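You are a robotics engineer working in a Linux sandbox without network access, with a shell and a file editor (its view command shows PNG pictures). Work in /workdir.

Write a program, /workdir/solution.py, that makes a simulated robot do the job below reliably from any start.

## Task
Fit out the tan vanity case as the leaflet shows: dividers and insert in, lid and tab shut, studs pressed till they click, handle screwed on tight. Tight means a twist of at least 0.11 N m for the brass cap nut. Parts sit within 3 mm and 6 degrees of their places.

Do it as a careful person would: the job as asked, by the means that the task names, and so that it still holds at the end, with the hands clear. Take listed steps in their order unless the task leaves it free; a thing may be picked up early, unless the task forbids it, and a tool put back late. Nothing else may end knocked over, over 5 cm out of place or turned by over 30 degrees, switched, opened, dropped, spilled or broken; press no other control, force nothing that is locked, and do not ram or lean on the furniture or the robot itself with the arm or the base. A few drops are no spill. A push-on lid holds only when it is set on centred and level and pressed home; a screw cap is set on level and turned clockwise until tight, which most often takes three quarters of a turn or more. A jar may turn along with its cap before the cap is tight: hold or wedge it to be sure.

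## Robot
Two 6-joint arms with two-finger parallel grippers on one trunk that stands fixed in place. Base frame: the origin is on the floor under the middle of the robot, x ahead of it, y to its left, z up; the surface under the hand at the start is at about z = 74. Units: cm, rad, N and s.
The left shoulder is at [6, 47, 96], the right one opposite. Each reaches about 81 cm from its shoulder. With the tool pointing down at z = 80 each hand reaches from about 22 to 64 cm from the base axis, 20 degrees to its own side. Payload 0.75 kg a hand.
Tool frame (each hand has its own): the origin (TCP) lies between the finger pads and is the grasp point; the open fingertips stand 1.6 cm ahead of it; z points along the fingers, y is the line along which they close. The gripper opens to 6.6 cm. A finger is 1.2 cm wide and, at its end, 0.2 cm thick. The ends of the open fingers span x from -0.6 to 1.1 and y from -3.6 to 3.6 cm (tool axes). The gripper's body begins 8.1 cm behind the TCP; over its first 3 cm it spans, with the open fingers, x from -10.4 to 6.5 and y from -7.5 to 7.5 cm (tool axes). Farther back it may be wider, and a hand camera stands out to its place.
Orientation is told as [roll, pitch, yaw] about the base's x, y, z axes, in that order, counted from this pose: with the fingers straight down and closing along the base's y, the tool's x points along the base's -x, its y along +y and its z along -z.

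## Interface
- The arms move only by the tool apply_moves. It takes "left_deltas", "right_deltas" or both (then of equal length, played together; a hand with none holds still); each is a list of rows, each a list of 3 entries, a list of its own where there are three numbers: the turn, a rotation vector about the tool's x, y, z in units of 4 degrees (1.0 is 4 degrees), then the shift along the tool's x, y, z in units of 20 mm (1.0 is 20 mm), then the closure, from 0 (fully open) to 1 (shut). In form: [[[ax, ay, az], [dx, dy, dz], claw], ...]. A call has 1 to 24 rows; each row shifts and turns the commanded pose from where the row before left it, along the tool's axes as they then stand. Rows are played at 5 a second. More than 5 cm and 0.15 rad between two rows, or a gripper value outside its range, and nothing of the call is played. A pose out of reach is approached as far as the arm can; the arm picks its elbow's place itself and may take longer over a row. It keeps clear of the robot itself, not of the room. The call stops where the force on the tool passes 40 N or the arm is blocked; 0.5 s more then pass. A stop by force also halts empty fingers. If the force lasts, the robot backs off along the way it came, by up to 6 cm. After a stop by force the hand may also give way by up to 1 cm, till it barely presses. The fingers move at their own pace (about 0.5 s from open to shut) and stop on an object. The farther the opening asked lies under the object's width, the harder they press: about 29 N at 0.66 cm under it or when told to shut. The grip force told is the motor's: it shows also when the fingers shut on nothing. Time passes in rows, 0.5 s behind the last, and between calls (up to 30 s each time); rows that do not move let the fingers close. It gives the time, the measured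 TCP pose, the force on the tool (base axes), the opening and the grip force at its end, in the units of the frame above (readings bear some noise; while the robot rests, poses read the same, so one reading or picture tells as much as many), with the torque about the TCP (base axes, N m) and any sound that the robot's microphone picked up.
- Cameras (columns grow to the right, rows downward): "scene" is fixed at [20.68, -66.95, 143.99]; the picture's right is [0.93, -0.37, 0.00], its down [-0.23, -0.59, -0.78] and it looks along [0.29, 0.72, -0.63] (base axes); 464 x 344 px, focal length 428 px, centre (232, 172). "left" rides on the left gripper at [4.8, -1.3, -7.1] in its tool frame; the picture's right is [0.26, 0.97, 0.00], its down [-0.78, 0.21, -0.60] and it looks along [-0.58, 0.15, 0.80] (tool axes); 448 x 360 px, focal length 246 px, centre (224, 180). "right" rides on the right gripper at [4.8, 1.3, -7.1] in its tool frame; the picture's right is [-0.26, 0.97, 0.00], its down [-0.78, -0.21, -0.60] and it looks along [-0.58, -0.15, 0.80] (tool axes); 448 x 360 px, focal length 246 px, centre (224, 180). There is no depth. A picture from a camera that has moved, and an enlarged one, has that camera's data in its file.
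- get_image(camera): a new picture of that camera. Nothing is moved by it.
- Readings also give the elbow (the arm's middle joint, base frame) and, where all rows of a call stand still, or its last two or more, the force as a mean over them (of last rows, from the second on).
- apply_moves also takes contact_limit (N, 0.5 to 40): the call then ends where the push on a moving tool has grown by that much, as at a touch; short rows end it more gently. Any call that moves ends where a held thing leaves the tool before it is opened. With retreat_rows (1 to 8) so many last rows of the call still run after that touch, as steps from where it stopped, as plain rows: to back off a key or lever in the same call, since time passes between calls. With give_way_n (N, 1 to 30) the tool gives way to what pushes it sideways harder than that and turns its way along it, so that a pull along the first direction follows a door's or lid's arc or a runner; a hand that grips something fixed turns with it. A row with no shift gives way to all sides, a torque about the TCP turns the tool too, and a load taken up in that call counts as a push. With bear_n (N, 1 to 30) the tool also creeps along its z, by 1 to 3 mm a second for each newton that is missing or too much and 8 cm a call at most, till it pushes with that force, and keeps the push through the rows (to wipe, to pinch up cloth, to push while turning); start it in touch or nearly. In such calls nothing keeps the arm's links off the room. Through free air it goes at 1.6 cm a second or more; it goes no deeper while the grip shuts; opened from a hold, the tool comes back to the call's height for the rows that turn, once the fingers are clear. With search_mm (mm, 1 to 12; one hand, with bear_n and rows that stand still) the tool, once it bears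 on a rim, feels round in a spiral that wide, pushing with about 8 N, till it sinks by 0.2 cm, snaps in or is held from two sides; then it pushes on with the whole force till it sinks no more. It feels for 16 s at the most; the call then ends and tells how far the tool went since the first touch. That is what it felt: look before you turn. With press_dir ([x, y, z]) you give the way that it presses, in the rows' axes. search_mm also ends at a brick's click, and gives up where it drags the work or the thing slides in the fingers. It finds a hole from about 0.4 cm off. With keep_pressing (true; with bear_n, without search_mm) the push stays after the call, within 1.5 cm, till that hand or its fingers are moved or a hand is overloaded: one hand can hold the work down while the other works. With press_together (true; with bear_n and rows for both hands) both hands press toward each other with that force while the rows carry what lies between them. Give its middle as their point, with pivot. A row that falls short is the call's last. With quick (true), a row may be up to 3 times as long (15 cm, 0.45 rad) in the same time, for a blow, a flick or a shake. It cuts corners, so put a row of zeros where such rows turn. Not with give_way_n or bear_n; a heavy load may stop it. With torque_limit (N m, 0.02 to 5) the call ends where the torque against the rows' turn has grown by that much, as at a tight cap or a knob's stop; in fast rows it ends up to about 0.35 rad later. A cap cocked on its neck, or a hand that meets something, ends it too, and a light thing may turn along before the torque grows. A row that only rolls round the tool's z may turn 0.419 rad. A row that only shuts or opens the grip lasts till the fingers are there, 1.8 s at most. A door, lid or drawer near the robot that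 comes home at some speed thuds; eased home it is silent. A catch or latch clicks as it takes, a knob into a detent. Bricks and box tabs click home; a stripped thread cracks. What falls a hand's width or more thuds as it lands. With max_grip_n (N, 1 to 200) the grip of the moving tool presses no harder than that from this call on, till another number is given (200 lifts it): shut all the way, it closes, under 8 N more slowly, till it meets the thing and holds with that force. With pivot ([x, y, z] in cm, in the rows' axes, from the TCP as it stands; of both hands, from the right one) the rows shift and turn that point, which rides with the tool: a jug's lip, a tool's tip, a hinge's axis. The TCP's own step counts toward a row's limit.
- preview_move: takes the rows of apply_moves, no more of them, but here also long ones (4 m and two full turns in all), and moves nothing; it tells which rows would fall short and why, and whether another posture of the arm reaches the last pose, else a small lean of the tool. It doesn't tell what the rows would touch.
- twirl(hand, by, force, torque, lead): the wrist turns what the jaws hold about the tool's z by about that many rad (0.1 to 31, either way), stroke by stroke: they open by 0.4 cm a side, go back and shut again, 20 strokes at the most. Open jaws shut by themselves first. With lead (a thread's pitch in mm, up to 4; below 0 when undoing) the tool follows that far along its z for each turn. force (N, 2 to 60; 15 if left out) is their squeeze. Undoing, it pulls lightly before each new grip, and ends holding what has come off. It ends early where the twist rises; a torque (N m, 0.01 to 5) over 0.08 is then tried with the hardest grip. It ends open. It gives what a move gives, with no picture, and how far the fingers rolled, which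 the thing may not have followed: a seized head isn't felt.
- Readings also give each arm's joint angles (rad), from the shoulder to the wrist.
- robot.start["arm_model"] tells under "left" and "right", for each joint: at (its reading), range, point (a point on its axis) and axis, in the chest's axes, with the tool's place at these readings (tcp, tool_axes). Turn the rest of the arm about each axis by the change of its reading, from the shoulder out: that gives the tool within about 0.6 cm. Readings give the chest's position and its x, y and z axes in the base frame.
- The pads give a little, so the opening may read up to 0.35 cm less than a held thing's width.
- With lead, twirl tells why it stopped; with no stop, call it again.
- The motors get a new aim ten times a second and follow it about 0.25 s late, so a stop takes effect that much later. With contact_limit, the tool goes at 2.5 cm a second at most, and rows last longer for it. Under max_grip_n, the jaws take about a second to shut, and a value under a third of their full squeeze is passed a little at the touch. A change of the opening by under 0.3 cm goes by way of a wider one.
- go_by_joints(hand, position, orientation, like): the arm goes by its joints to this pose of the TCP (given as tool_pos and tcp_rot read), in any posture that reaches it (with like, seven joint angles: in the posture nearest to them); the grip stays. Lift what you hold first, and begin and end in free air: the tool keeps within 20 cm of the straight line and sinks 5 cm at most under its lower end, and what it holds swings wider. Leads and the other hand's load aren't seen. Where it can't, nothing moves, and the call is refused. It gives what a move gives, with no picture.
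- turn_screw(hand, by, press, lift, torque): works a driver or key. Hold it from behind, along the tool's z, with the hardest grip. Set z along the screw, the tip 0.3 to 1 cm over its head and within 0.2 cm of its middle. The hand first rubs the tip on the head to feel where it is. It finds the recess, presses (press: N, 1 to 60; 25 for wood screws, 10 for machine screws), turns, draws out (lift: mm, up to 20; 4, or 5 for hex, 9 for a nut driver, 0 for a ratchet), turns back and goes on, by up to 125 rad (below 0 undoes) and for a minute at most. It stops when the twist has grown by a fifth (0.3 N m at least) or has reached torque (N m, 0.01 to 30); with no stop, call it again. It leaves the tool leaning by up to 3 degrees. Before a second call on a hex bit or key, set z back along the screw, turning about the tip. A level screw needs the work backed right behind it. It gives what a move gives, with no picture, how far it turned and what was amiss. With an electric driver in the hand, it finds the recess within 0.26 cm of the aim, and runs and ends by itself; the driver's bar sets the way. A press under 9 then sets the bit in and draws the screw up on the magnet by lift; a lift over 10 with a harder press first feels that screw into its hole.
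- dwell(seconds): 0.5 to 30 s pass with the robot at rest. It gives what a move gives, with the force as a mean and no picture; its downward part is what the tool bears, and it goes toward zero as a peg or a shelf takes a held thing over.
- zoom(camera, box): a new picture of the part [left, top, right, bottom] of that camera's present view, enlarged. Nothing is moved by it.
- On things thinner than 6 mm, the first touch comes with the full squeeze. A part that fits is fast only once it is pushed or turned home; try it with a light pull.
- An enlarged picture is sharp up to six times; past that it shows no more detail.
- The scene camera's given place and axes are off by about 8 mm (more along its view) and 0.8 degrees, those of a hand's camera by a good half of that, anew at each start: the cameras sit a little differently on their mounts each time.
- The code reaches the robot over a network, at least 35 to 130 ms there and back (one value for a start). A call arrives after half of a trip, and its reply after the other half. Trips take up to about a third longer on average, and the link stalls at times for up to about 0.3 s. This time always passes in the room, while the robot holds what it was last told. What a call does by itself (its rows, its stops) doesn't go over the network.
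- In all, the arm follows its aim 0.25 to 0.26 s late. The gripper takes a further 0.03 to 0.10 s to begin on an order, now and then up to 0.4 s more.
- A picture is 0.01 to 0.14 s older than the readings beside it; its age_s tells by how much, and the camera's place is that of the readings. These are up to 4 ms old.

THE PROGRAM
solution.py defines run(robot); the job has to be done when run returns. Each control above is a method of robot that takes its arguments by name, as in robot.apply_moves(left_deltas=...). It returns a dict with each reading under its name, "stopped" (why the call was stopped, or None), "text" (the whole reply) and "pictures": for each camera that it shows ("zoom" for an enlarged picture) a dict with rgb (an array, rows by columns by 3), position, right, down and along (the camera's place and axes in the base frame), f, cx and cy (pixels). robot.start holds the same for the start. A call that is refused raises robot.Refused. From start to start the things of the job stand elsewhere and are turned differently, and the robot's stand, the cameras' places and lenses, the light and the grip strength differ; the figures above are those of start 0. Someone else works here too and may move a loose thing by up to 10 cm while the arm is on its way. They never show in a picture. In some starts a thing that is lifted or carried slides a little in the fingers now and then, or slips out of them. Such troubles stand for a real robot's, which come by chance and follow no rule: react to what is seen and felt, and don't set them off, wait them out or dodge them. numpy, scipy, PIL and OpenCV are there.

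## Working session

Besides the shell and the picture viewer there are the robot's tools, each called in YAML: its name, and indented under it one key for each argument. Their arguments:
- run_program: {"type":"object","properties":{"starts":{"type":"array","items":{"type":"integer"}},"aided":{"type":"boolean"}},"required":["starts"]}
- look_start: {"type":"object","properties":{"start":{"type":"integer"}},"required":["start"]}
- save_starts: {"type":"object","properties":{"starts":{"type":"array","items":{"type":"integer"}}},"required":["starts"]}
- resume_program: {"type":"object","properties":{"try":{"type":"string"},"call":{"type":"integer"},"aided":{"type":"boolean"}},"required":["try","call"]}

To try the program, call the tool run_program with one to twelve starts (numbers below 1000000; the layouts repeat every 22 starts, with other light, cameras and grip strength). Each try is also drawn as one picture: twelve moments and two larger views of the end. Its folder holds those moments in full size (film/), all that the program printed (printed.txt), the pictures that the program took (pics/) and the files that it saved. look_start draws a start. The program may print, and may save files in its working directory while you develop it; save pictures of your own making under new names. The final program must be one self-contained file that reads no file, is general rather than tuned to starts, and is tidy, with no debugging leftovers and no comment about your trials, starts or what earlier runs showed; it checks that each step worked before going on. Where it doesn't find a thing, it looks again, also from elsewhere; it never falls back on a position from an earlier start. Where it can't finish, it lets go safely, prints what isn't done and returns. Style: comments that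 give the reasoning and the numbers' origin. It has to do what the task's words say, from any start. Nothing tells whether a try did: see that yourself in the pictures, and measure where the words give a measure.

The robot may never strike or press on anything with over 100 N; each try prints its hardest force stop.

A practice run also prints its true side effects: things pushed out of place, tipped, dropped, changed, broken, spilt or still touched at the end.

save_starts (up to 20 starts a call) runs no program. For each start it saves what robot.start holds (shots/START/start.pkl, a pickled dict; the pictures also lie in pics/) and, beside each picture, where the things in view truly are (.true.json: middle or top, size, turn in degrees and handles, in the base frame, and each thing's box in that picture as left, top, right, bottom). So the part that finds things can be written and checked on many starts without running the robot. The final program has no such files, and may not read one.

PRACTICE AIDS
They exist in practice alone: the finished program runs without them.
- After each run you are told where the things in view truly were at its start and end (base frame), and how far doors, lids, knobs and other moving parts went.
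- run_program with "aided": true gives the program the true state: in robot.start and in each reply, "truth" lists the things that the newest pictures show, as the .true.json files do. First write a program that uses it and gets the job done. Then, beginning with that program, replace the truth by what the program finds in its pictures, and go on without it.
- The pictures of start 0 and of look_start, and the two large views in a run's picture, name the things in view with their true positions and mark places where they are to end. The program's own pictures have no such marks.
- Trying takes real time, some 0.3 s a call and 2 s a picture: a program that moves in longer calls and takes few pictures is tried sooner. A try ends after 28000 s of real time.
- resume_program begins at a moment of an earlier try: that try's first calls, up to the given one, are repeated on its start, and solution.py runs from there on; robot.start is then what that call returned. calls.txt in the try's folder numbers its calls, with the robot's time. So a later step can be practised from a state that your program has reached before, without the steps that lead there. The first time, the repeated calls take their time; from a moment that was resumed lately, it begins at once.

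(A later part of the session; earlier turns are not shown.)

```bash
cd /workdir; cat src/00_head* src/10_arm* src/45_kit*
```

```text
"""Fit out the vanity case: dividers, insert, lid, tab, studs, collars, handle and cap nuts.

Units are cm, rad and N. A pose is a 4 x 4 matrix in the base frame.
"""
import itertools
from functools import partial

import cv2
import numpy as np
from scipy import linalg, ndimage
from scipy.spatial import ConvexHull
from scipy.spatial.transform import Rotation

TABLE = 74.0                          # height of the work surface, as the task gives it
DOWN = np.diag([-1.0, 1.0, -1.0])     # tool axes with the fingers straight down
UP = np.array([0.0, 0.0, 1.0])
DEG = np.pi / 180


class Setback(Exception):
    """A step did not work out; it may be tried again after a fresh look."""


# ---------------------------------------------------------------- geometry

def turn(vector):
    """Rotation matrices for any stack of rotation vectors."""
    vector = np.array(vector, float)
    return Rotation.from_rotvec(vector.reshape(-1, 3)).as_matrix().reshape(vector.shape + (3,))


def turn_vector(R):
    return Rotation.from_matrix(R.reshape(-1, 3, 3)).as_rotvec().reshape(R.shape[:-1])


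def rx(angle):
    return turn(np.multiply.outer(angle, [1, 0, 0]))


def ry(angle):
    return turn(np.multiply.outer(angle, [0, 1, 0]))


def rz(angle):
    return turn(np.multiply.outer(angle, [0, 0, 1]))


def pose(R=np.eye(3), p=(0, 0, 0)):
    T = np.zeros(np.broadcast_shapes(R.shape[:-2], np.shape(p)[:-1]) + (4, 4))
    T[..., :3, :3], T[..., :3, 3], T[..., 3, 3] = R, p, 1
    return T


def shift(x=0.0, y=0.0, z=0.0):
    return pose(p=(x, y, z))


def moved(T, points):
    """Points (n x 3) carried by a pose or by each of a stack of poses."""
    return np.asarray(points, float) @ np.swapaxes(T[..., :3, :3], -1, -2) + T[..., None, :3, 3]


def twist(x):
    """The pose for six small numbers: a shift and a rotation vector."""
    return pose(turn(x[..., 3:]), x[..., :3])


def gap_between(A, B):
    """The shift and the turn, in base axes, that lead from pose A to pose B."""
    return np.concatenate([(B - A)[..., :3, 3], turn_vector(B[..., :3, :3] @ A[:3, :3].T)], -1)


def tilt_of(T):
    return np.arccos(np.clip(T[..., 2, 2], -1, 1))


def yaw_of(T):
    return np.arctan2(T[1, 0], T[0, 0])


def norm(v):
    return np.linalg.norm(v, axis=-1)


def unit(v):
    return v / np.maximum(norm(v), 1e-9)[..., None]


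inv = np.linalg.inv


# ---------------------------------------------------------------- arms

JOINTS = [0, 1, 3, 4, 5, 6]           # the third of the seven listed joints is fixed
WIDEST = 6.6
TIP = shift(0.34, 0, 1.6)             # middle of the fingertips' ends in the tool frame
# Half the play that friction leaves between a joint and its aim, found by driving each joint slowly
# to and fro. The shoulder's is per cm of reach, since its friction grows with the load.
PLAY = np.array([2.0, 0.33, 4.5, 1.0, 1.5, 1.5]) * 1e-3
STIFFNESS = np.repeat([340, 45], 3)   # N m a rad, from the force read as an aim passes a contact
DROOP = 0.19e-3                       # the middle of the shoulder's play lies this far down, per cm of reach


class Arm:
    """One arm. q are joint angles as the motors read them; poses are where the fingertips truly are."""

    def __init__(self, robot, name):
        self.robot, self.name = robot, name
        model = robot.start["arm_model"][name]
        points = np.array(model["point"])
        self.shoulder = points[1] + robot.start["chest position"]
        self.sense = np.sign(model["axis"][0][2])       # the arms mirror each other
        self.limits = np.array(model["range"])[JOINTS]
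        upper = points[3] - points[1]
        self.upper, self.fore = norm(upper), norm(points[5] - points[3])
        self.hand = norm(model["tcp"] - points[5])
        heading = rz(self.sense * model["at"][0])[:, 0]
        self.crook = np.arctan2(upper @ heading, upper[2]) - model["at"][1]
        self.offset, self.sag, self.base = np.zeros(6), np.zeros(3), np.eye(4)
        self.read(robot.start)
        self.told_mount = inv(self.chain(self.q)[2]) @ told_camera(robot.start["pictures"][name])
        self.mount, self.fingers, self.white = self.told_mount, TIP, None
        self.resync()
        self.opening, self.heard = WIDEST, ""
        self.load, self.hold = None, None               # the thing in the fingers, and its pose in their frame

    def chain(self, q):
        """Elbow, wrist and TCP pose of the ideal arm."""
        R = rz(self.sense * q[..., 0])
        elbow = self.shoulder + self.upper * (R @ ry(q[..., 1] + self.crook))[..., 2]
        R = R @ ry(q[..., 1] + q[..., 2])
        wrist = elbow + self.fore * R[..., 2]
        R = R @ rz(self.sense * q[..., 3]) @ ry(q[..., 4]) @ rz(self.sense * q[..., 5])
        return elbow, wrist, pose(R, wrist + self.hand * R[..., 2])

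    def unchain(self, T):
        """Joint angles of the ideal arm for TCP poses, elbow up; nan where they are out of reach."""
        d = T[..., :3, 3] - self.hand * T[..., :3, 2] - self.shoulder
        heading, span = np.arctan2(d[..., 1], d[..., 0]), norm(d)
        with np.errstate(invalid="ignore"):
            rise = np.arccos((span ** 2 + self.upper ** 2 - self.fore ** 2) / (2 * span * self.upper))
            fall = np.arccos((span ** 2 + self.fore ** 2 - self.upper ** 2) / (2 * span * self.fore))
        line = np.arccos(d[..., 2] / span)
        lean, slope = line - rise - self.crook, line + np.nan_to_num(fall)
        W = np.swapaxes(rz(heading) @ ry(slope), -1, -2) @ T[..., :3, :3]
        roll, spin = np.arctan2(W[..., 1, 2], W[..., 0, 2]), np.arctan2(W[..., 2, 1], -W[..., 2, 0])
        bend = np.arccos(np.clip(W[..., 2, 2], -1, 1))
        s = self.sense
        return np.stack([s * heading, lean, slope - lean, s * roll, bend, s * spin], -1)

    def flex(self, q):
        """True minus read joint angles: fixed offsets, and a sag that grows with each pitch joint's lever."""
        out = np.sin(np.stack([q[..., 1] + self.crook, q[..., 1] + q[..., 2],
                               q[..., 1] + q[..., 2] + q[..., 4]], -1))
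        error = self.offset + np.zeros_like(q)
        error[..., [1, 2, 4]] += self.sag * (out @ [[1, 0, 0], [0.7, 1, 0], [0.2, 0.3, 1]] - [1.3, 1, 0])
        return error

    def tcp(self, q):
        return self.base @ self.chain(q + self.flex(q))[2]

    def tip(self, q=None):
        return self.tcp(self.q if q is None else q) @ self.fingers

    def solve(self, T):
        """Read joint angles that put the fingertips at the poses T; nan where the arm can't."""
        q = self.unchain(inv(self.base) @ T @ inv(self.fingers))
        q = q - self.flex(q - self.offset)
        low, high = self.limits[:, 0] + 0.06, self.limits[:, 1] - 0.06
        # A nearly straight elbow or wrist can't be steered, and the forearm's roll is kept within a quarter turn.
        low[2:5], high[3] = (0.5, -1.6, 0.15), 1.6
        return np.where(((q > low) & (q < high)).all(-1)[..., None], q, np.nan)

    def blend(self, q, T, joint_error, angle_error):
        """The joint angles that best agree with q and with a told TCP pose, whose position is good to 0.1 mm."""
        D = inv(T) @ self.chain(q + np.vstack([np.zeros(6), 1e-4 * np.eye(6)]))[2]
        miss = np.c_[D[:, :3, 3] / 0.01, turn_vector(D[:, :3, :3]) / angle_error]
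        A = np.vstack([(miss[1:] - miss[0]).T / 1e-4, np.eye(6) / joint_error])
        return q - np.linalg.lstsq(A, np.r_[miss[0], np.zeros(6)], rcond=None)[0]

    def read(self, reply):
        """Take in a reply. Its joints scatter by about 0.6 mrad and the tool's angles by 1.2."""
        self.reply = reply
        n = self.name
        told = pose(Rotation.from_euler("xyz", reply[n + "_tcp_rot"]).as_matrix() @ DOWN, reply[n + "_tool_pos"])
        self.q = self.blend(np.array(reply[n + "_joint angles"])[JOINTS], told, 0.6e-3, 1.2e-3)
        self.gap = reply[n + "_opening"]

    def reach(self, q):
        return norm((self.chain(q)[1] - self.shoulder)[..., :2])

    def aim_for(self, q, slack):
        """The aim that holds the joints at q, each at the place slack (-1 to 1) within its play."""
        lead = slack * PLAY
        lead[1] = (lead[1] - DROOP) * self.reach(q)
        return q + lead

    def resync(self):
        """After a stop, the robot's commanded pose is the measured one."""
        self.aim, self.command, self.slack = self.q.copy(), self.chain(self.q)[2], np.zeros(6)

    def strides(self, path):
        """Lengths of a joint path's steps at the tool, with 1 rad counted as 30 cm."""
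        T = self.chain(path)[2]
        D = inv(T[:-1]) @ T[1:]
        return np.maximum(norm(D[:, :3, 3]), 30 * norm(turn_vector(D[:, :3, :3])))

    def rows(self, aims):
        """The rows that take the commanded pose on through these joint aims."""
        rows = []
        for T in self.chain(aims)[2]:
            D = inv(self.command) @ T
            spin, way = np.round(turn_vector(D[:3, :3]) / (4 * DEG), 2), np.round(D[:3, 3] / 2, 2)
            self.command = self.command @ pose(turn(spin * 4 * DEG), way * 2)
            rows.append([spin.tolist(), way.tolist(), 1 - self.opening / WIDEST])
        self.aim = aims[-1].copy()
        return rows

    def call(self, rows, **options):
        try:
            self.read(self.robot.apply_moves(**{self.name + "_deltas": rows}, **options))
        except self.robot.Refused as refusal:
            self.resync()
            raise Setback("a move was refused: %s" % refusal)
        self.heard += str(self.reply.get("heard") or "")
        if self.reply["stopped"] or "out of reach" in self.reply["text"]:
            self.resync()
        return not self.reply["stopped"]

    def send(self, aims, **options):
        """Play joint aims, one a row. Tells whether all were played."""
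        aims = np.vstack([self.aim, aims])
        splits = (self.strides(aims) / 4.1).astype(int) + 1         # a row may go 5 cm and 0.15 rad
        aims = np.vstack([np.linspace(a, b, n + 1)[1:] for a, b, n in zip(aims, aims[1:], splits)])
        return all(self.call(self.rows(part), **options) for part in np.array_split(aims, -(-len(aims) // 24)))

    def play(self, aims, **options):
        if not self.send(aims, **options):
            raise Setback("the %s arm was stopped: %s" % (self.name, self.reply["stopped"]))

    @staticmethod
    def bounded(error):
        """So much of an aim's error as friction can explain. The rest comes from a touch, and must not add up."""
        most = np.array([8, 8, 12, 15, 15, 15]) * 1e-3
        return error.clip(-most, most)

    def aims_along(self, path, pace, fine=False):
        """Aims that follow a path of joint angles at up to pace cm a row. Each joint's aim leads it by
        its play, so that the arm keeps to the path in spite of friction. A fine move also carries on
        the error that the aim has at present, and goes in even steps; others ease in and out."""
        path = densify(np.vstack([self.q, path]))
        done = np.r_[0, np.cumsum(self.strides(path) / pace + 1e-6)]
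        steps = np.ones(max(round(done[-1]), 1)) if fine else np.r_[0.5, np.ones(int(done[-1])), 0.6, 0.25]
        marks = np.cumsum(steps) / steps.sum() * done[-1]
        trim = self.bounded(self.aim - self.aim_for(self.q, self.slack)) * fine
        aims, last = [], self.q
        for q in np.stack([np.interp(marks, done, joint) for joint in path.T], -1):
            moving = abs(q - last) > 1.5e-3
            self.slack, last = np.where(moving, np.sign(q - last), self.slack), np.where(moving, q, last)
            aims.append(self.aim_for(q, self.slack) + trim)
        return np.array(aims)

    def follow(self, path, pace=3.5):
        """A move through free air. The robot never tells its commanded pose, and rows only add to it. So what
        the move misses by corrects our idea of that pose: wholly if it is more than friction explains."""
        self.play(self.aims_along(path, pace))
        miss = self.strides(np.array([self.q, path[-1]]))[0]
        self.aim = self.aim + np.clip(miss, 0.3, 1) * (self.q - path[-1])
        self.command = self.chain(self.aim)[2]
        if miss > 0.7:
            note("missed", miss, (self.q - path[-1]) * 1e3)
            self.play(self.aims_along(path[-1:], 1.0))

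    def line(self, T, start=None):
        """Joint path for a straight move of the fingertips."""
        path = self.solve(between(self.tip() if start is None else start, T))
        if np.isnan(path[-1]).any():
            raise Setback("out of the %s arm's reach" % self.name)
        return path[~np.isnan(path[:, 0])]

    def glide(self, T, pace=0.5):
        """A short, fine, straight move."""
        self.play(self.aims_along(self.line(T), pace, fine=True))

    def jacobian(self):
        """Shift and turn of the fingertips, in base axes, for a radian of each joint."""
        return gap_between(self.tip(), self.tip(self.q + 1e-4 * np.eye(6))).T / 1e-4

    def nudge(self, T, rows=1):
        """A step of a few mm toward T. The shoulder moves in jerks, so it is left stuck in the middle of its
        play. The wrist has the least play and makes up for what the heavy joints leave; that tilts the tool
        by half a degree for 2 mm."""
        weights = 1 / np.array([0.02, 0.02, 0.1, 0.02, 0.02, 0.005])
        J, miss = self.jacobian() * weights[:, None], gap_between(self.tip(), T) * weights
        need = np.linalg.lstsq(J * [1, 0, 1, 1, 1, 1], miss, rcond=None)[0]
        need = np.linalg.lstsq(J * (abs(need) > [4e-3, 1, 2.5e-3, 0, 0, 0]), miss, rcond=None)[0].clip(-0.05, 0.05)
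        slack = np.where(abs(need) > 1.5e-3, np.sign(need), self.slack * [0.6, 0, 0.6, 1, 1, 1])
        aim = self.aim_for(self.q, self.slack)
        # Joints overshoot a little as they break loose, so the last few mrad are held back.
        aim += self.bounded(self.aim - aim) + need - 0.4 * need.clip(-4e-3, 4e-3) + 0.7 * (slack - self.slack) * PLAY
        aims = np.linspace(self.aim, aim, rows + 1)[np.r_[1:rows + 1, rows]]
        # The robot passes over changes under about 2 mm. So the shoulder's aim zigzags within its play,
        # which moves nothing.
        aims[:, 1] = self.aim_for(self.q, slack)[1] - 0.008 * (np.arange(rows, -1, -1) % 2)
        self.slack = slack
        self.play(aims)

    def close_in(self, T, attempt):
        """The shoulder joins in only if it is off by more than its jerks, and less readily each time."""
        if abs(self.solve(T)[1] - self.q[1]) > 0.006 + 0.003 * attempt:
            self.glide(T, 0.3)
        else:
            self.nudge(T)

    def settle(self, T, within=0.05, tries=8):
        for attempt in range(tries):
            if norm(gap_between(self.tip(), T) * [1, 1, 0.5, 0, 0, 4]) < within * (1 + attempt / 8):
                break
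            self.close_in(T, attempt)
        note("settle", attempt, gap_between(T, self.tip()) * [10, 10, 10, 57, 57, 57])

    def dip(self, T, depth):
        """From a few mm above the pose T, sink through it and on by depth. Only the shoulder turns, so the
        fingertips keep to one arc however it jerks; the wrist first sets them on the arc that meets T."""
        for attempt in range(7):
            swing = self.jacobian()[:, 1]
            height = np.clip(self.tip()[2, 3] - T[2, 3], 0.2, 0.7)
            start = shift(*swing[:3] / swing[2] * height) @ T
            if norm(gap_between(self.tip(), start) * [1, 1, 0.3, 0, 0, 3]) < 0.03 + 0.005 * attempt:
                break
            self.close_in(start, attempt + 1)
        note("dip", attempt, height, gap_between(start, self.tip()) * [10, 10, 10, 57, 57, 57])
        aim, self.slack[1] = self.aim.copy(), 1
        aim[1] = self.aim_for(self.q, self.slack)[1] - (height + depth) / swing[2]
        self.play(np.linspace(self.aim, aim, 6)[1:])

    def press(self, force, rows=4):
        """Bear straight down on what the fingertips, or what they hold, already touch."""
        yielding = -force * self.jacobian()[2] / 100 / STIFFNESS
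        self.slack = np.sign(yielding) * (abs(yielding) > 2e-3)
        self.play(np.linspace(self.aim, self.aim_for(self.q, self.slack) + yielding, rows + 1)[1:])

    def spin(self, angle, step, **options):
        """Turn the last joint alone, by step rad a row. Tells whether it went all the way."""
        count = min(int(abs(angle) / step) + 1, 24)
        units = round(angle / count / (4 * DEG), 2)
        rows = [[[0, 0, float(self.sense * units)], [0, 0, 0], 1 - self.opening / WIDEST]] * count
        self.aim[5] += count * units * 4 * DEG
        self.command = self.command @ pose(rz(self.sense * count * units * 4 * DEG))
        return self.call(rows, **options)

    def grip(self, opening, **options):
        self.opening = opening
        self.play(self.aim, **options)
        return self.gap


def densify(path, step=0.02):
    """The same joint path with no gap over step rad."""
    parts = [np.linspace(a, b, int(abs(b - a).max() / step) + 2)[1:] for a, b in zip(path, path[1:])]
    return np.vstack([path[:1]] + parts)


def between(A, B, step=0.7):
    """Poses along the straight way from A to B."""
    spin, way = turn_vector(B[:3, :3] @ A[:3, :3].T), (B - A)[:3, 3]
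    share = np.linspace(0, 1, int(max(norm(way), 12 * norm(spin)) / step) + 2)[:, None]
    return pose(turn(share * spin) @ A[:3, :3], A[:3, 3] + share * way)


def told_camera(picture):
    u, _, v = np.linalg.svd(np.c_[picture["right"], picture["down"], picture["along"]])
    return pose(u @ v, picture["position"])


# The kit, as measured in enlarged pictures. Each part's origin is the middle of its underside, and x runs
# along it. The case's hinge is on its +y side.
RIM, LID_TOP, POST_TOP = 7.8, 9.2, 11.2
HOLES = [(x, y) for x in (-7.5, 7.5) for y in (-4.1, 4.1)]
POSTS = [(-6.0, 0.0), (6.0, 0.0)]
HINGE, TAB_HINGE = shift(0, 5.625, RIM), shift(0, -5.74, 8.81)
LID_OPEN, TAB_OPEN = 101.7 * DEG, 85 * DEG
BODY = Shape(tray(8.95, 5.47, (0, 7.9), 0.5, 0.5, TAN, 0.24) + [block((-8.26, 8.26), (-4.75, 4.75), (0.5, 0.53), CREAM)]
             + [block((-8.31, 8.31), (s * 4.94, s * 4.97), (0.84, 7.57), CREAM) for s in (-1, 1)]
             + [block((s * 8.42, s * 8.45), (-4.85, 4.85), (0.84, 7.57), CREAM) for s in (-1, 1)])
BARE_LID = Shape([block((-8.97, 8.97), (-5.52, 5.52), (RIM, LID_TOP), TAN, 0.1),
                  block((-6.8, 6.8), (-3.55, 3.55), (RIM - 0.03, RIM), CREAM)], [(SEAM, frame(8.5, 5.0, LID_TOP))])
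POST = Shape([turned([(0.3, LID_TOP), (0.3, POST_TOP - 0.15), (0.2, POST_TOP)], BRASS, sides=16)])
LID = BARE_LID.plus(POST, shift(*POSTS[0])).plus(POST, shift(*POSTS[1]))
TAB = Shape([Piece([(x, y, z) for y in (-5.9, -5.58) for x, z in
                    [(-1.46, 8.85), (1.46, 8.85), *ring(1.46, 0, 0, 6.06, 12)[6:, :2]]], WINE)])
LONG = Shape([block((s * 0.26, s * 8.4), (-0.2, 0.2), (0, 4.4), WINE) for s in (-1, 1)]
             + [block((-0.3, 0.3), (-0.2, 0.2), (0, 2.15), WINE)])
SHORT = Shape([block((s * 0.26, s * 4.9), (-0.2, 0.2), (0, 4.4), WINE) for s in (-1, 1)]
              + [block((-0.3, 0.3), (-0.2, 0.2), (2.25, 4.4), WINE)])
TRAY, ROLL = tray(8.3, 4.8, (0, 2.2), 0.4, 0.4, CREAM, 0.15), [block((-0.66, 0.66), (-4.45, 4.45), (0.3, 2.6), WINE, 0.15)]
INSERT = Shape(TRAY + ROLL, cores=[TRAY, ROLL])
ARCH = [(-5.0, 0.22), (-4.3, 0.22), (-2.57, 2.65), (2.57, 2.65), (4.3, 0.22), (5.0, 0.22)]   # the strap's core
STRAP = [(y * s, z * t) for y, z in ((0.76, 0.06), (0.4, 0.22)) for s in (-1, 1) for t in (-1, 1)]
HANDLE = Shape([turned([(1.29, 0), (1.29, 0.38)], WINE, *at) for at in POSTS]
               + [Piece([(x, y, z + up) for x, z in ends for y, up in STRAP], WINE) for ends in zip(ARCH, ARCH[1:])],
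               [(CREASE, ring(0.375, 0.38, *at, sides=8)) for at in POSTS])
COLLAR = Shape([turned([(1.4, 0), (1.4, 0.7)], BRASS, sides=32)],
               [(CREASE, ring(radius, z)) for radius in (0.37, 1.4) for z in (0, 0.7)])
NUT = Shape([turned([(0.88, 0)] + dome(0.88, 1.3, 2.0), BRASS)], [(CREASE, ring(radius, 0)) for radius in (0.32, 0.88)])
HEAD = Shape([turned([(0.69, 0.6)] + dome(0.69, 1.36, 1.68), BRASS)], [(CREASE, ring(0.69, z)) for z in (0.6, 1.36)])
PIN = Shape([turned([(0.11, 0), (0.17, 0.1), (0.175, 0.3), (0.17, 0.6)], BRASS, sides=12)])
STUD = HEAD.plus(PIN)
BRASSES = [STUD, NUT, COLLAR]
NAMES = {LONG: "long divider", SHORT: "short divider", INSERT: "insert", STUD: "stud", COLLAR: "collar",
         HANDLE: "handle", NUT: "cap nut"}
# A divider with its seat in the stand, which hides all but its upper 3 cm.
SEAT = Shape([block((-5, 5), (-1.4, 1.4), (-0.6, 0), WOOD)]
             + [block((-3.5, 3.5), (s * 0.25, s * 0.75), (0, 1.4), WOOD) for s in (-1, 1)])
STOOD = {divider: Shape(divider.pieces + SEAT.pieces, cores=[[block((-end, end), (-0.2, 0.2), (1.4, 4.4), WINE)]])
         for divider, end in ((LONG, 8.4), (SHORT, 4.9))}
# A finger's end in the fingertips' frame, on the +y side and shut.
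FINGER = [(x, y, z) for xs, ys, z in (((-0.52, 0.52), (0, 0.13), 0), ((-2.8, 2.3), (0.65, 3.0), -6.6),
                                      ((-2.8, 2.3), (0.65, 3.4), -9)) for x in xs for y in ys]
FINGERS = [Shape([Piece(np.multiply(FINGER, [1, s, 1]), DARK)]) for s in (1, -1)]


def hinged(hinge, angle):
    return hinge @ pose(rx(-angle)) @ inv(hinge)


def case_shape(lid, tab):
    return BODY.plus(LID.plus(TAB, hinged(TAB_HINGE, tab)), hinged(HINGE, lid))


OPEN, AJAR, SHUT = case_shape(LID_OPEN, TAB_OPEN), case_shape(0, TAB_OPEN), case_shape(0, 0)
TABLESS = BODY.plus(LID)
BULK = Shape([block((-9, 9), (-5.5, 5.5), (0, LID_TOP), TAN)])        # plain stand-ins for quick tests of clearance
OPEN_BULK = Shape([block((-9, 9), (-5.5, 5.5), (0, RIM), TAN)]).plus(
    LID.plus(TAB, hinged(TAB_HINGE, TAB_OPEN)), hinged(HINGE, LID_OPEN))
CASE_FLOOR = np.mgrid[-9:9.1:1.5, -5.5:5.6:1.375, 0:1].reshape(3, -1).T
NAMES[OPEN] = "case"


def fingers_at(T, gap):
    return [Thing(finger, T @ shift(y=s * gap / 2)) for finger, s in zip(FINGERS, (1, -1))]


def fingers_in(view):
    """The two fingers of the hand whose camera took a view."""
    return fingers_at(view.camera @ inv(view.arm.mount) @ view.arm.fingers, view.gap)
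```

```bash
cd /workdir; cat src/60_bench* src/65_sight*
```

```text
# ---------------------------------------------------------------- the bench, and ways across it

def clutter(views, known, spots):
    """Two maps of the table in cells of 1 cm: how high things of unknown shape stand, and where it is bare."""
    def judge(flat, darkest):
        def blocked(colours, expected):
            smooth = cv2.GaussianBlur(colours, (0, 0), 1.2)
            like, bright = materials(smooth), smooth.mean(2)
            even = cv2.morphologyEx(bright, cv2.MORPH_GRADIENT, np.ones((3, 3))) < 0.14 * bright
            table = (like[..., GREY] > 0.3) & (bright > darkest) & (bright < 1.2) & even
            free = table | ndimage.binary_dilation((like[..., flat] > 0.3).any(2) | (expected != NOTHING), iterations=3)
            return cv2.morphologyEx(np.uint8(~free), cv2.MORPH_CLOSE, np.ones((9, 9))), np.ones_like(bright)
        return blocked

    def closed(values, size):
        return ndimage.grey_closing(values * 1.0, size)

    ground = np.c_[ROOM[:, :2], [TABLE + 0.5, TABLE + 1]]
    floor = Votes(views, known, ground, 1.0, judge([BRASS], 0.55))
    bare = floor.share[..., 0] < 0.55
    wood = votes_for(SEAT, views, known, ground, 1.0).share[..., 0] > 0.5
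    wood = closed(ndimage.binary_opening(wood, np.ones((2, 2))), 5)
    # Space is free where pictures look through it at the table, at wood, at brass or at a known thing.
    blocked = Votes(views, known, ROOM + 1.5 * UP, 1.0, judge([WOOD, BRASS], 0)).share
    height = closed(np.cumprod(blocked > 0.72, 2).sum(2), 5)
    # Grey things show only by their outlines or by tracked spots, so whatever leaves a trace counts as
    # 5 cm high. The table's front edge and the shadows round known things don't.
    on_table = np.maximum.accumulate(bare.mean(1) > 0.5).cumsum()[:, None] > 1
    crowded = (norm(spots[:, None] - spots) < 4).sum(1) > 2
    spots = spots[crowded & (np.min([thing.distance(spots) for thing in known], 0) > 2.5)]
    tops = np.zeros_like(height)
    cells = np.clip(np.rint(spots[:, :2] - ROOM[0, :2]).astype(int), 0, np.array(tops.shape) - 1)
    np.maximum.at(tops, tuple(cells.T), spots[:, 2] - TABLE)
    apart = np.min([thing.distance(floor.places + np.outer([0, 8, 16], UP)).min(2) for thing in known], 0) > 2.5
    trace = ((blocked[..., 0] > 0.5) | ~bare | (tops > 2.5)) & apart & on_table
    trace = closed(trace > ndimage.maximum_filter(wood, 5), 5)
    # Broad things hide the space above them. The spots tracked on them tell how high they really are.
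    tops = np.maximum.accumulate(ndimage.maximum_filter(tops * trace, (3, 21)))
    height = np.clip(height, np.maximum(tops, 5), np.maximum(tops + 3, 9))
    return np.maximum(height * trace, wood) * on_table, on_table & (trace + wood == 0)


# The hand in the fingertips' frame: the rail that the fingers run on, the camera, the bracket opposite
# it and the motor, after the sizes that the task gives.
HAND = thinned(Shape([block((-2.3, 1.7), (-7.5, 7.5), (-11.6, -9.4), DARK),
                      block((1.7, 6.3), (-3.2, 3.2), (-12, -8.7), DARK),
                      block((-11.8, -2.3), (-2.8, 2.8), (-15.6, -11.1), DARK),
                      block((-3.5, 3.5), (-3.5, 3.5), (-24, -11.6), DARK)]).edges[:, 0], 90)
FINGER_SKIN = np.vstack([FINGER[:4], thinned(FINGERS[0].edges[:, 0], 26)])
SAFE = 2.5                            # clearance that is ample for a move at speed
LIFT = np.array([0, -1, 0, 0, 1, 0])  # raises the hand by about 5 cm for 0.1 rad, and keeps its tilt


def hand_skin(opening):
    finger = FINGER_SKIN + [0, opening / 2, 0]
    return np.vstack([finger, finger * [1, -1, 1], HAND])


def from_robot(points):
    """Distances from the robot's own deck and the arms' footings. Their sizes are those by which preview_move keeps
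    the hand off them, and a cm more, since the calibration may shift the whole scene by that much."""
    x, y, z = np.moveaxis(points, -1, 0)
    return np.minimum(np.maximum(x - 17.5, z - 84), np.maximum(np.hypot(x - 6, abs(y) - 47) - 9, z - 112))


class Bench:
    """The known things on the table, and a field of distances from the table and all else."""

    def __init__(self):
        self.things, self.heights, self.field, self.bare = [], None, None, None

    def chart(self, views, spots):
        self.heights, bare = clutter(views, self.things, spots)
        solid = np.arange(-2.5, 40) < self.heights[..., None]
        self.field = (ndimage.distance_transform_edt(~solid) - ndimage.distance_transform_edt(solid)) + solid - 0.5
        self.bare = ndimage.distance_transform_edt(np.pad(bare, 1))[1:-1, 1:-1] - 0.5

    def others(self, *things):
        return [thing for thing in self.things if thing not in things]

    def height(self, points):
        return ndimage.map_coordinates(self.heights, np.moveaxis(points[..., :2] - ROOM[0, :2], -1, 0), order=0)

    def bareness(self, points):
        """How far the table under each point is bare all round."""
        return ndimage.map_coordinates(self.bare, np.moveaxis(points[..., :2] - ROOM[0, :2], -1, 0), order=1)

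    def distance(self, points, things):
        cells = np.moveaxis(points - [*ROOM[0, :2], TABLE - 2.5], -1, 0)
        out = np.minimum(ndimage.map_coordinates(self.field, cells, order=1, mode="nearest"), from_robot(points)).clip(max=3)
        for thing in things:
            near = points[..., 2] < thing.middle[2] + thing.shape.radius + 3
            out[near] = np.minimum(out[near], thing.distance(points[near]))
        return out

    def clearances(self, arm, q, opening, things):
        """For each posture, the distances of points on the hand and forearm, and what each should have."""
        skin = hand_skin(opening)
        elbow, wrist = [moved(arm.base, joint) for joint in arm.chain(q + arm.flex(q))[:2]]
        forearm = np.linspace(wrist, elbow, 10, axis=1) - 4.5 * UP
        distances = self.distance(np.concatenate([moved(arm.tip(q), skin), forearm], 1), things)
        # The fingertips are placed to a millimetre and may brush the table; the rest is known more roughly.
        return distances, np.r_[np.interp(-skin[:, 2], [0, 3, 9], [0.1, 0.6, 1.0]), np.ones(10)]

    def effort(self, arm, T, opening, things):
        """How awkward each of a stack of fingertip poses is: 0 when easy, inf when impossible."""
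        q = arm.solve(T)
        cost = strain(q)
        able = np.isfinite(cost)
        if able.any():
            distances, wanted = self.clearances(arm, q[able], opening, things)
            room = ((distances + 0.3) / (wanted + 0.3)).min(1)
            cost[able] += np.where(room > 0.35, 4 * np.maximum(1.4 - room, 0) ** 2, np.inf)
        return cost

    def route(self, arm, goal):
        """A joint path to a goal: straight if that is clear, else rising at the start and sinking at the end.
        Where neither does, as beside the open lid, branches grow at random from both ends till two can be joined."""
        things, chance = self.others(arm.load), np.random.default_rng(0)

        def gaps(path):
            least = self.clearances(arm, path, max(arm.gap, arm.opening), things)[0].min(1)
            if arm.load:
                carried = moved(arm.tip(path) @ arm.hold, arm.load.shape.skin)
                least = np.minimum(least, self.distance(carried, things).min(1))
            return least

        def length(a, b):             # roughly in cm
            return norm((b - a) * [45, 45, 30, 20, 20, 8])

        def price(a, b):
            clear = gaps(densify(np.array([a, b]), 0.025))
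            return length(a, b) * np.mean(1 + 3 * np.maximum(SAFE - clear, 0) ** 2) if clear.min() > floor else np.inf

        floor = min(0.8, gaps(np.array([arm.q, goal])).min() - 0.15)
        trees = [[(0, [arm.q])], [(0, [goal])]]         # each branch is its price and its postures
        for scatter in (0, 0.5, 1, 1, 1.5, 2):
            for tree, rise in itertools.product(trees, (0.06, 0.13, 0.22, 0.33, 0.46) + (0, 0.1, 0.3) * 8 * (scatter > 0)):
                cost, way = tree[chance.integers(len(tree)) if scatter else 0]
                stop = way[-1] + rise * LIFT + scatter * chance.normal(0, [0.1, 0.05, 0.15, 0, 0.1, 0.3])
                stop = np.clip(stop, *(arm.limits + [0.03, -0.03]).T)
                cost += price(way[-1], stop) if stop[2] > 0.5 else np.inf
                tree += [(cost, way + [stop])] * int(cost < np.inf)
            pairs = [(a + b + length(out[-1], back[-1]), a + b, out, back) for a, out in trees[0] for b, back in trees[1]]
            pairs = [pairs[k] for k in chance.permutation(len(pairs))[:60]]
            best, lowest = None, np.inf
            for least, cost, out, back in sorted(pairs, key=lambda pair: pair[0]):
                if least < lowest and (cost := cost + price(out[-1], back[-1])) < lowest:
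                    best, lowest = out + back[::-1], cost
            if best:
                return densify(np.array(best), 0.025)
        raise Setback("no clear way for the %s arm" % arm.name)

    def go(self, arm, T):
        goal = arm.solve(T)
        if np.isnan(goal).any():
            raise Setback("out of the %s arm's reach" % arm.name)
        arm.follow(self.route(arm, goal), 2.5 if arm.load else 3.5)

    def inspect(self, arm, thing, count=2, width=None):
        """Views of a thing from different sides. They show width cm, or else the thing with a margin."""
        width = width or 2 * thing.shape.radius + 9
        if not arm.load:
            arm.opening = WIDEST
        heading, slant, far = [a.ravel() for a in np.meshgrid(np.arange(0, 360, 24) * DEG,
                                                              np.array([18, 32, 46, 58]) * DEG, [1, 1.3, 1.7])]
        # The thing is sighted 20 degrees off the fingers' line, where they leave the picture free.
        aim = (inv(arm.fingers) @ arm.mount)[:3, 3] + np.outer(far * np.clip(width, 16, 27), ry(-20 * DEG) @ UP)
        T = pose(rz(heading) @ ry(20 * DEG - slant) @ DOWN, thing.middle) @ pose(p=-aim)
        q, things = arm.solve(T), self.others(arm.load)
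        cost = strain(q) / 3 + 1.5 * far + 2 * abs(slant - 0.65)
        points, sights = moved(thing.T, thing.shape.skin[:24]), np.zeros((len(T), 3))
        for k in np.flatnonzero(np.isfinite(cost)):
            camera = arm.tcp(q[k]) @ arm.mount
            rays, local = points - camera[:3, 3], moved(inv(camera), points)
            carried = [Thing(arm.load.shape, T[k] @ arm.hold)] if arm.load else []
            hand = fingers_at(T[k], arm.gap if arm.load else WIDEST) + carried
            seen = cast(camera[:3, 3], unit(rays), self.others(thing, arm.load) + hand)[0] > norm(rays) - 0.5
            seen &= (abs(local[:, :2]) < local[:, 2:] * [0.88, 0.7]).all(1)       # the picture's half sizes over f
            seen &= from_robot(np.linspace(points, camera[:3, 3], 20)).min(0) > 0.3
            room = min([self.clearances(arm, q[k:k + 1], WIDEST, things)[0].min()]
                       + [self.distance(moved(load.T, load.shape.skin), things).min() for load in carried])
            cost[k] += 6 * (1 - seen.mean()) if room > 2 and seen.any() else np.inf
            sights[k] = unit(rays.mean(0))
        views = []
        while len(views) < count and np.isfinite(cost.min()):
            k = np.nanargmin(cost + 0.3 * abs(q - arm.q).max(1))
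            self.go(arm, T[k])
            views.append(snap(arm, thing.middle, width))
            cost += 12 * np.maximum(sights @ sights[k] - 0.55, 0)
        if not views:
            raise Setback("the %s hand can't get a view there" % arm.name)
        return views


def strain(q):
    """The cost of postures with the elbow or the wrist nearly straight, or a joint near the end of its use."""
    excess = np.stack([(0.95 - q[..., 2]) / 0.3, (abs(q[..., 3]) - 1.25) / 0.2, (0.5 - q[..., 4]) / 0.25,
                       (abs(q[..., 5]) - 2.6) / 0.25])
    return np.nan_to_num((np.maximum(excess, 0) ** 2).sum(0), nan=np.inf)


# ---------------------------------------------------------------- keeping track of things

# Where the left hand takes its first pictures: x, y, heading, pitch and roll. They cover its half of the
# table from all sides and work every joint, which the calibration needs. The right hand mirrors them.
TOUR = [(30, 30, -20, 0, 0), (28, 38, 20, 10, 0), (40, 45, -30, 15, 10), (48, 42, -100, 10, 0), (50, 32, -140, 15, 0),
        (50, 20, -90, 5, 20), (47, 15, -160, 0, 0), (40, 15, -120, 10, 0), (36, 22, -70, 20, -15), (22, 25, -30, 10, 0),
        (22, 10, 0, 10, -10), (30, 8, -50, 0, 0), (44, 14, -20, 10, -25), (40, 0, 80, 10, -20), (30, -2, 50, 0, -10),
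        (25, 0, 20, 15, 0), (34, 18, 60, 15, 0), (30, 40, 0, 0, 0)]
ALOFT = TABLE + 28                    # fingertips this high clear the open lid's tab by 5 cm
LOW_ROOM = np.c_[ROOM[:, :2], [TABLE - 1, TABLE + 7]]
SEEN = 0.35                           # a thing that is there shows over half of its edges, a wrong guess a fifth
STILL = [0.3, 0.3, 0.08, 0.003, 0.003, 0.03]        # spread of a thing that stands on the table


def tour_stops(arm):
    s = np.sign(arm.shoulder[1])
    x, y, heading, pitch, roll = np.transpose(TOUR)
    R = rz(s * heading * DEG) @ ry(pitch * DEG) @ rx(s * roll * DEG) @ DOWN
    stops = arm.solve(pose(R, np.c_[x, s * y, np.full(len(x), ALOFT)]))
    return stops[~np.isnan(stops[:, 0])]


def kind_of(thing):
    return next((divider for divider, stood in STOOD.items() if thing.shape is stood), thing.shape)


class Watcher:
    """Finds the things of the job and keeps track of them."""

    def __init__(self, robot):
        self.arms = self.left, self.right = Arm(robot, "left"), Arm(robot, "right")
        self.bench, self.case, self.spots = Bench(), None, None
        self.fitted = {}              # the parts that are in place, with their poses in the case
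        self.placed = None            # a part and its seat, from when it is let go there till it is found to sit
        self.foreign = []             # brassy things that a close look showed not to be of the kit
        self.failed_grips = []        # fingertip poses at which the fingers did not get hold
        self.missed = {}              # for each kind of part, where one was last lost from sight

    def use(self, arm):
        """Only one arm works at a time; the other waits where its tour ends."""
        idle = self.right if arm is self.left else self.left
        rest = tour_stops(idle)[-1]
        if abs(idle.q - rest).max() > 0.15:
            idle.follow(self.bench.route(idle, rest))
        return arm

    def tour(self):
        """Pictures of the whole table, from above all that stands on it."""
        views = []
        for arm in self.arms:
            rise = max(ALOFT - arm.tip()[2, 3], 0) / arm.reach(arm.q)
            arm.follow(np.array([arm.q + rise * LIFT, tour_stops(arm)[-1]]))
        for arm in self.arms[::-1]:
            arm.opening = arm.opening if arm.load else WIDEST
            for q in tour_stops(arm):
                arm.follow(q[None])
                views.append(snap(arm))
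        return views

    def survey(self):
        views = self.tour()
        for arm in self.arms:
            arm.white = table_colour([view for view in views if view.arm is arm])
        self.spots = calibrate(self.arms, views)
        self.take_stock(views)

    def take_stock(self, views):
        things = self.bench.things = []
        for shape in (OPEN, INSERT, HANDLE, STOOD[LONG], STOOD[SHORT]):
            things += filter(None, [find([shape], views, things, ROOM if shape is OPEN else LOW_ROOM)])
        if not things or things[0].shape is not OPEN:
            raise Setback("the case was not found")
        self.case = things[0]
        self.level(views)
        self.bench.chart(views, self.spots)
        self.count_brass(views, LOW_ROOM)
        self.level(views)
        self.bench.chart(views, self.spots)

    def level(self, views):
        """Pictures alone can't tell the height and tilt of the whole scene. What stands upright on the
        table, on the stand's 6 mm base or on the 1 cm board does; the arms' footings are set by that."""
        sure = [thing for thing in self.bench.things if thing.quality > SEEN and tilt_of(thing.T) < 0.1] + [self.case]
        feet = np.array([moved(thing.T, [thing.shape.corners.min(0) * UP])[0] for thing in sure]) - TABLE * UP
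        middle, plane = feet.mean(0) * [1, 1, 0] + TABLE * UP, np.zeros(3)
        A = np.c_[np.ones(len(feet)), feet[:, 1] - middle[1], middle[0] - feet[:, 0]]
        brass, quality = np.transpose([(thing.shape in BRASSES, thing.quality) for thing in sure])
        # A foot is found to half a mm, and the calibration leaves the scene tilted by about 4 mrad.
        miss, weight, firmness = feet[:, 2], 1 - brass, np.diag([0.01, 150, 150])
        for leeway in np.geomspace(0.5, 0.1, 8):
            plane += np.linalg.solve(A.T @ (A * weight[:, None]) + firmness, A.T @ (weight * miss) - firmness @ plane)
            miss = feet[:, 2] - A @ plane
            miss -= brass * (miss > 0.5)
            weight = (quality / 0.6 / (1 + (miss / leeway) ** 2)) ** 2
        note("level", plane * [1, 1e3, 1e3], miss)
        fix = shift(*middle) @ twist(-np.r_[0, 0, plane, 0]) @ shift(*-middle)
        self.spots = moved(fix, self.spots)
        for arm in self.arms:
            arm.base = fix @ arm.base
        for view in views:
            view.camera = fix @ view.camera
        for thing in self.bench.things:
            thing.T = fix @ thing.T
        self.put_case(self.case.T)

    def loose(self, *kinds):
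        return [thing for thing in self.bench.others(*self.fitted, *self.foreign) if kind_of(thing) in kinds]

    def may_lie_at(self, spot):
        """A loose part rests on something. What is brassy on the case, other than on top of its shut lid, is
        one of the case's own fittings."""
        x, y, z = moved(inv(self.case.T), [spot])[0]
        if abs(x) < 9 and abs(y) < 5.5 or z > 3 and self.case.distance(spot[None]) < 2:
            return LID_TOP < z < LID_TOP + 5 and self.case.shape is not OPEN
        return min([z - 1] + [thing.distance(spot[None])[0] for thing in self.bench.things]) < 1.8

    def count_brass(self, views, box):
        """List anew the loose brass parts within a box."""
        old = [part for part in self.loose(*BRASSES)
               if inside(part.middle, box) and best_views(views, part.middle, self.bench.others(part))]
        things, tried = self.bench.others(*old), []
        self.bench.things = things
        for _ in range(2):            # of two parts that touch, the second shows once the first is known
            for spot in [*filter(self.may_lie_at, brass_spots(views, things, box))][:16] + [p.middle for p in old]:
                if all(norm(spot - other) > 1.2 for other in tried) and all(t.distance(spot[None]) > 0.2 for t in things):
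                    tried.append(spot)
                    rivals = [part for part in old if norm(part.middle - spot) < 1.2 and part not in things]
                    part = identify(spot, best_views(views, spot, things), things, rivals)
                    part.troubles = max([0] + [rival.troubles for rival in rivals])
                    # Within tall clutter it may be a picture on a leaflet, so it must fit better.
                    least = 0.3 if self.bench.height(spot[None]) < 6 else 0.55
                    if part.quality > least and all(thing.distance(part.middle[None]) > 0.2 for thing in things):
                        things.append(part)

    def put_case(self, T):
        """Note where the case is. It stands level, and takes along what is fitted."""
        self.case.T = pose(rz(yaw_of(T)), [*T[:2, 3], np.clip(T[2, 3], TABLE - 0.2, TABLE + 0.2)])
        for part, seat in self.fitted.items():
            part.T = self.case.T @ seat

    def case_shows(self, views, spread=STILL, reach=0.6):
        """Correct the case's pose by some views, unless it is not where it was."""
        before = self.case.T
        quality = fit(self.case, views, self.bench.things, spread, reach)
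        note("case", round(quality, 2), gap_between(before, self.case.T) * [10, 10, 10, 57, 57, 57], self.case)
        self.put_case(self.case.T if quality > SEEN else before)
        return quality > SEEN

    def glimpse(self, thing, count=2, width=None):
        """Views of a thing, or none if no arm gets any. The left arm, which does the fitting, takes them unless the
        thing is beyond its easy reach."""
        spans = [norm((thing.middle - arm.shoulder)[:2]) for arm in self.arms]
        for arm in [self.left] if self.left.load else self.arms[::1 if spans[0] < max(62, spans[1]) else -1]:
            try:
                return self.bench.inspect(self.use(arm), thing, count, width)
            except Setback as setback:
                print("looking: %s" % setback)
        return []

    def look_round(self, place):
        """Views and a box in which to search for something that is gone from a place."""
        place = np.r_[place[:2], TABLE + 2]
        if self.case.distance(place[None]) < 1:         # the case would hide that point
            place[2] = TABLE + LID_TOP
        return self.glimpse(Thing(INSERT, shift(*place)), 4, 60), np.c_[around(place, 22)[:, :2], ROOM[:, 2]]

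    def find_case(self):
        """Measure where the case is. If it is gone, search nearby and then all over."""
        looks = [lambda: self.look_round(self.case.middle)] + [lambda: (self.tour(), ROOM)] * (not self.left.load)
        while not self.case_shows(self.bench.inspect(self.use(self.left), self.case)):
            if not looks:
                raise Setback("the case was not found again")
            views, box = looks.pop(0)()
            found = find([self.case.shape], views, self.bench.others(self.case, *self.fitted), box)
            if found:
                # Once shut it looks much the same from behind, but a shove doesn't turn it right round.
                behind = self.case.shape is not OPEN and found.T[:2, 0] @ self.case.T[:2, 0] < 0
                self.put_case(found.T @ pose(rz(np.pi * behind)))

    def confirm(self, part):
        """Look closely at a loose part. Returns it as it is now, or None if no such part is there."""
        kind, place, others = kind_of(part), part.middle, self.bench.others(part)
        part.troubles += 1            # counts against it if it has to be looked at again
        views, trusted = self.glimpse(part), part.quality > 0.45
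        lean = 0.03 if tilt_of(part.T) < 0.1 else 0.15
        part.quality = fit(part, views, others, [0.3, 0.3, 0.2, lean, lean, 0.05], 0.6)
        note("confirm", round(part.quality, 2), part)
        if kind in (STUD, NUT) or kind is COLLAR and (part.quality < 0.58 or lean > 0.1):
            self.count_brass(views, around(place, 3.0))
            there = sorted((other for other in self.loose(*BRASSES) if norm(other.middle - place) < 3),
                           key=lambda other: norm(other.middle - place))
            note("there", [round(other.quality, 2) for other in there], *there)
            # From so near, a part of the kit shows 0.6 of its edges or more; other brass things match up to 0.4.
            self.foreign += [other for other in there if other.quality < 0.46 and norm(other.middle - place) < 1.2]
            part = next((other for other in there if other.shape is kind and other.quality >= 0.46), None)
        elif part.quality < SEEN:
            self.bench.things, part = others, None
        if part is None and trusted:
            self.missed[kind] = place
        return part

    def search(self, kind, views, box):
        box = np.minimum(box, [999, 999, TABLE + 15])
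        if kind in BRASSES:
            return self.count_brass(views, box)
        things = self.bench.things = self.bench.others(*self.loose(kind))
        tilts = (0, np.pi / 2) + (np.pi,) * (kind is HANDLE) + (None,)
        things += filter(None, [find([kind, STOOD[kind]] if kind in STOOD else [kind], views, things, box, tilts)])

    def seek_missed(self):
        """Look round for whatever has been lost from sight, so that nothing is set down on it."""
        for kind in list(self.missed):
            self.search(kind, *self.look_round(self.missed.pop(kind)))

    def locate(self, kind):
        """A loose part of a kind, freshly measured."""
        def merit(part):
            # One that strayed onto the case is in the way. One that has given trouble waits, as does one that
            # seems to lie on its side: other brass things pass for that most easily.
            astray = part.middle[2] > TABLE + 4 and self.case.distance(part.middle[None])[0] < 2.5
            return (min(part.quality, 0.55) - 0.002 * norm(part.middle - self.left.shoulder) + 0.5 * astray
                    - 0.1 * part.troubles - 0.15 * (0.3 < tilt_of(part.T) < 2.8))

        toured = False
        for _ in range(12):
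            self.seek_missed()
            if self.loose(kind):
                part = self.confirm(max(self.loose(kind), key=merit))
                if part:
                    return part
            elif toured:
                break
            else:
                self.search(kind, self.tour(), ROOM)
                toured = True
        self.foreign = []             # one of them may have been misjudged
        raise Setback("no loose %s was found" % NAMES[kind])
```

```bash
cd /workdir; tools/o 047_start88 150 218 | cut -c1-260; ls runs/047_start88
```

```text
#151 264s worked -0.04 [0.12 0.54 -0.37 0.22 0.01 -0.05] [-3.2, 1.7, 1.0]
#152 264s worked 0.00 [0.43 0.12 0.09 0.2 -0.03 0.01] [0.8, -1.0, 2.4]
#153 264s hold [0.39 0.36 0.31 0.29 0.2 0.06 0.02] [0 0.02 -0.03] Lo[34.02 25.65 80.07] y-84.0 t4
#160 276s case 0.54 [0.91 -1.05 0.25 0.13 -0.25 0.08] Ca[33.95 25.54 77.97] y96.0 t0
#160 276s sits [0.43 0.42 0.22 0.03 0.04 0.12] [0.11 -0.08 0.25] 0.21 Lo[33.96 25.54 76.79] y-83.9 t0
#160 276s ===== 3 the short divider cpu 59
#164 284s confirm 0.66 Sh[53.53 23.56 76.84] y-171.1 t1
#164 284s fetch 1.54 20.00
#166 287s hover 0.49 [-0.04 -0.41 0.04 -0.51 0.07 -0.12] Sh[53.53 23.54 76.84] y-171.2 t0
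#169 290s settle 1 [-0.03 0.46 0.19 0.18 0.11 -0.03]
#170 291s grip 0.31
#173 301s !! stopped in row 16 (left hand): the held thing left the tool; the commanded pose is now the measured one thud
the short divider: the left arm was stopped: stopped in row 16 (left hand): the held thing left the tool; the commanded pose is now the measured one
#177 310s case 0.57 [0.19 -0.55 -0.3 0.03 -0.21 -0] Ca[33.97 25.49 77.94] y96.0 t0
#185 324s case move 0.00 -12.00 None None
#189 336s confirm 0.80 Sh[41.89 27.12 74.24] y-87.3 t90
#189 336s fetch inf False
the short divider: neither hand can take the short divider
#194 346s case 0.64 [-0 0.07 0.13 0.15 -0.25 -0.15] Ca[33.97 25.49 77.95] y95.9 t0
#194 346s case move 0.00 -12.00 None None
#199 364s confirm 0.78 Sh[41.91 27.13 74.25] y-87.3 t90
#199 364s fetch inf False
the short divider: neither hand can take the short divider
#203 374s case 0.60 [-0.06 -0.42 0.21 -0 -0.25 0.17] Ca[33.96 25.46 77.97] y96.1 t0
#203 374s case move 0.00 -12.00 None None
#208 389s confirm 0.83 Sh[41.93 27.11 74.26] y-87.3 t90
#208 389s fetch inf False
the short divider: neither hand can take the short divider
#212 399s case 0.57 [0.24 0.06 -0.18 0.01 -0.24 -0.02] Ca[33.99 25.46 77.95] y96.1 t0
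#212 399s case move 0.00 -12.00 None None
#217 413s confirm 0.83 Sh[41.93 27.12 74.24] y-87.3 t90
#217 413s fetch inf False
the short divider: neither hand can take the short divider
#217 413s FAILED the short divider
#217 413s ===== end cpu 80
#218 418s end cpu 80
calls.txt
ck_0074.pkl
ck_0124.pkl
ck_0160.pkl
ck_0217.pkl
film
film.png
hold_0091.pkl
hold_0138.pkl
hold_0146.pkl
hold_0153.pkl
log.pkl
out.txt
pics
printed.txt
solution.py
```

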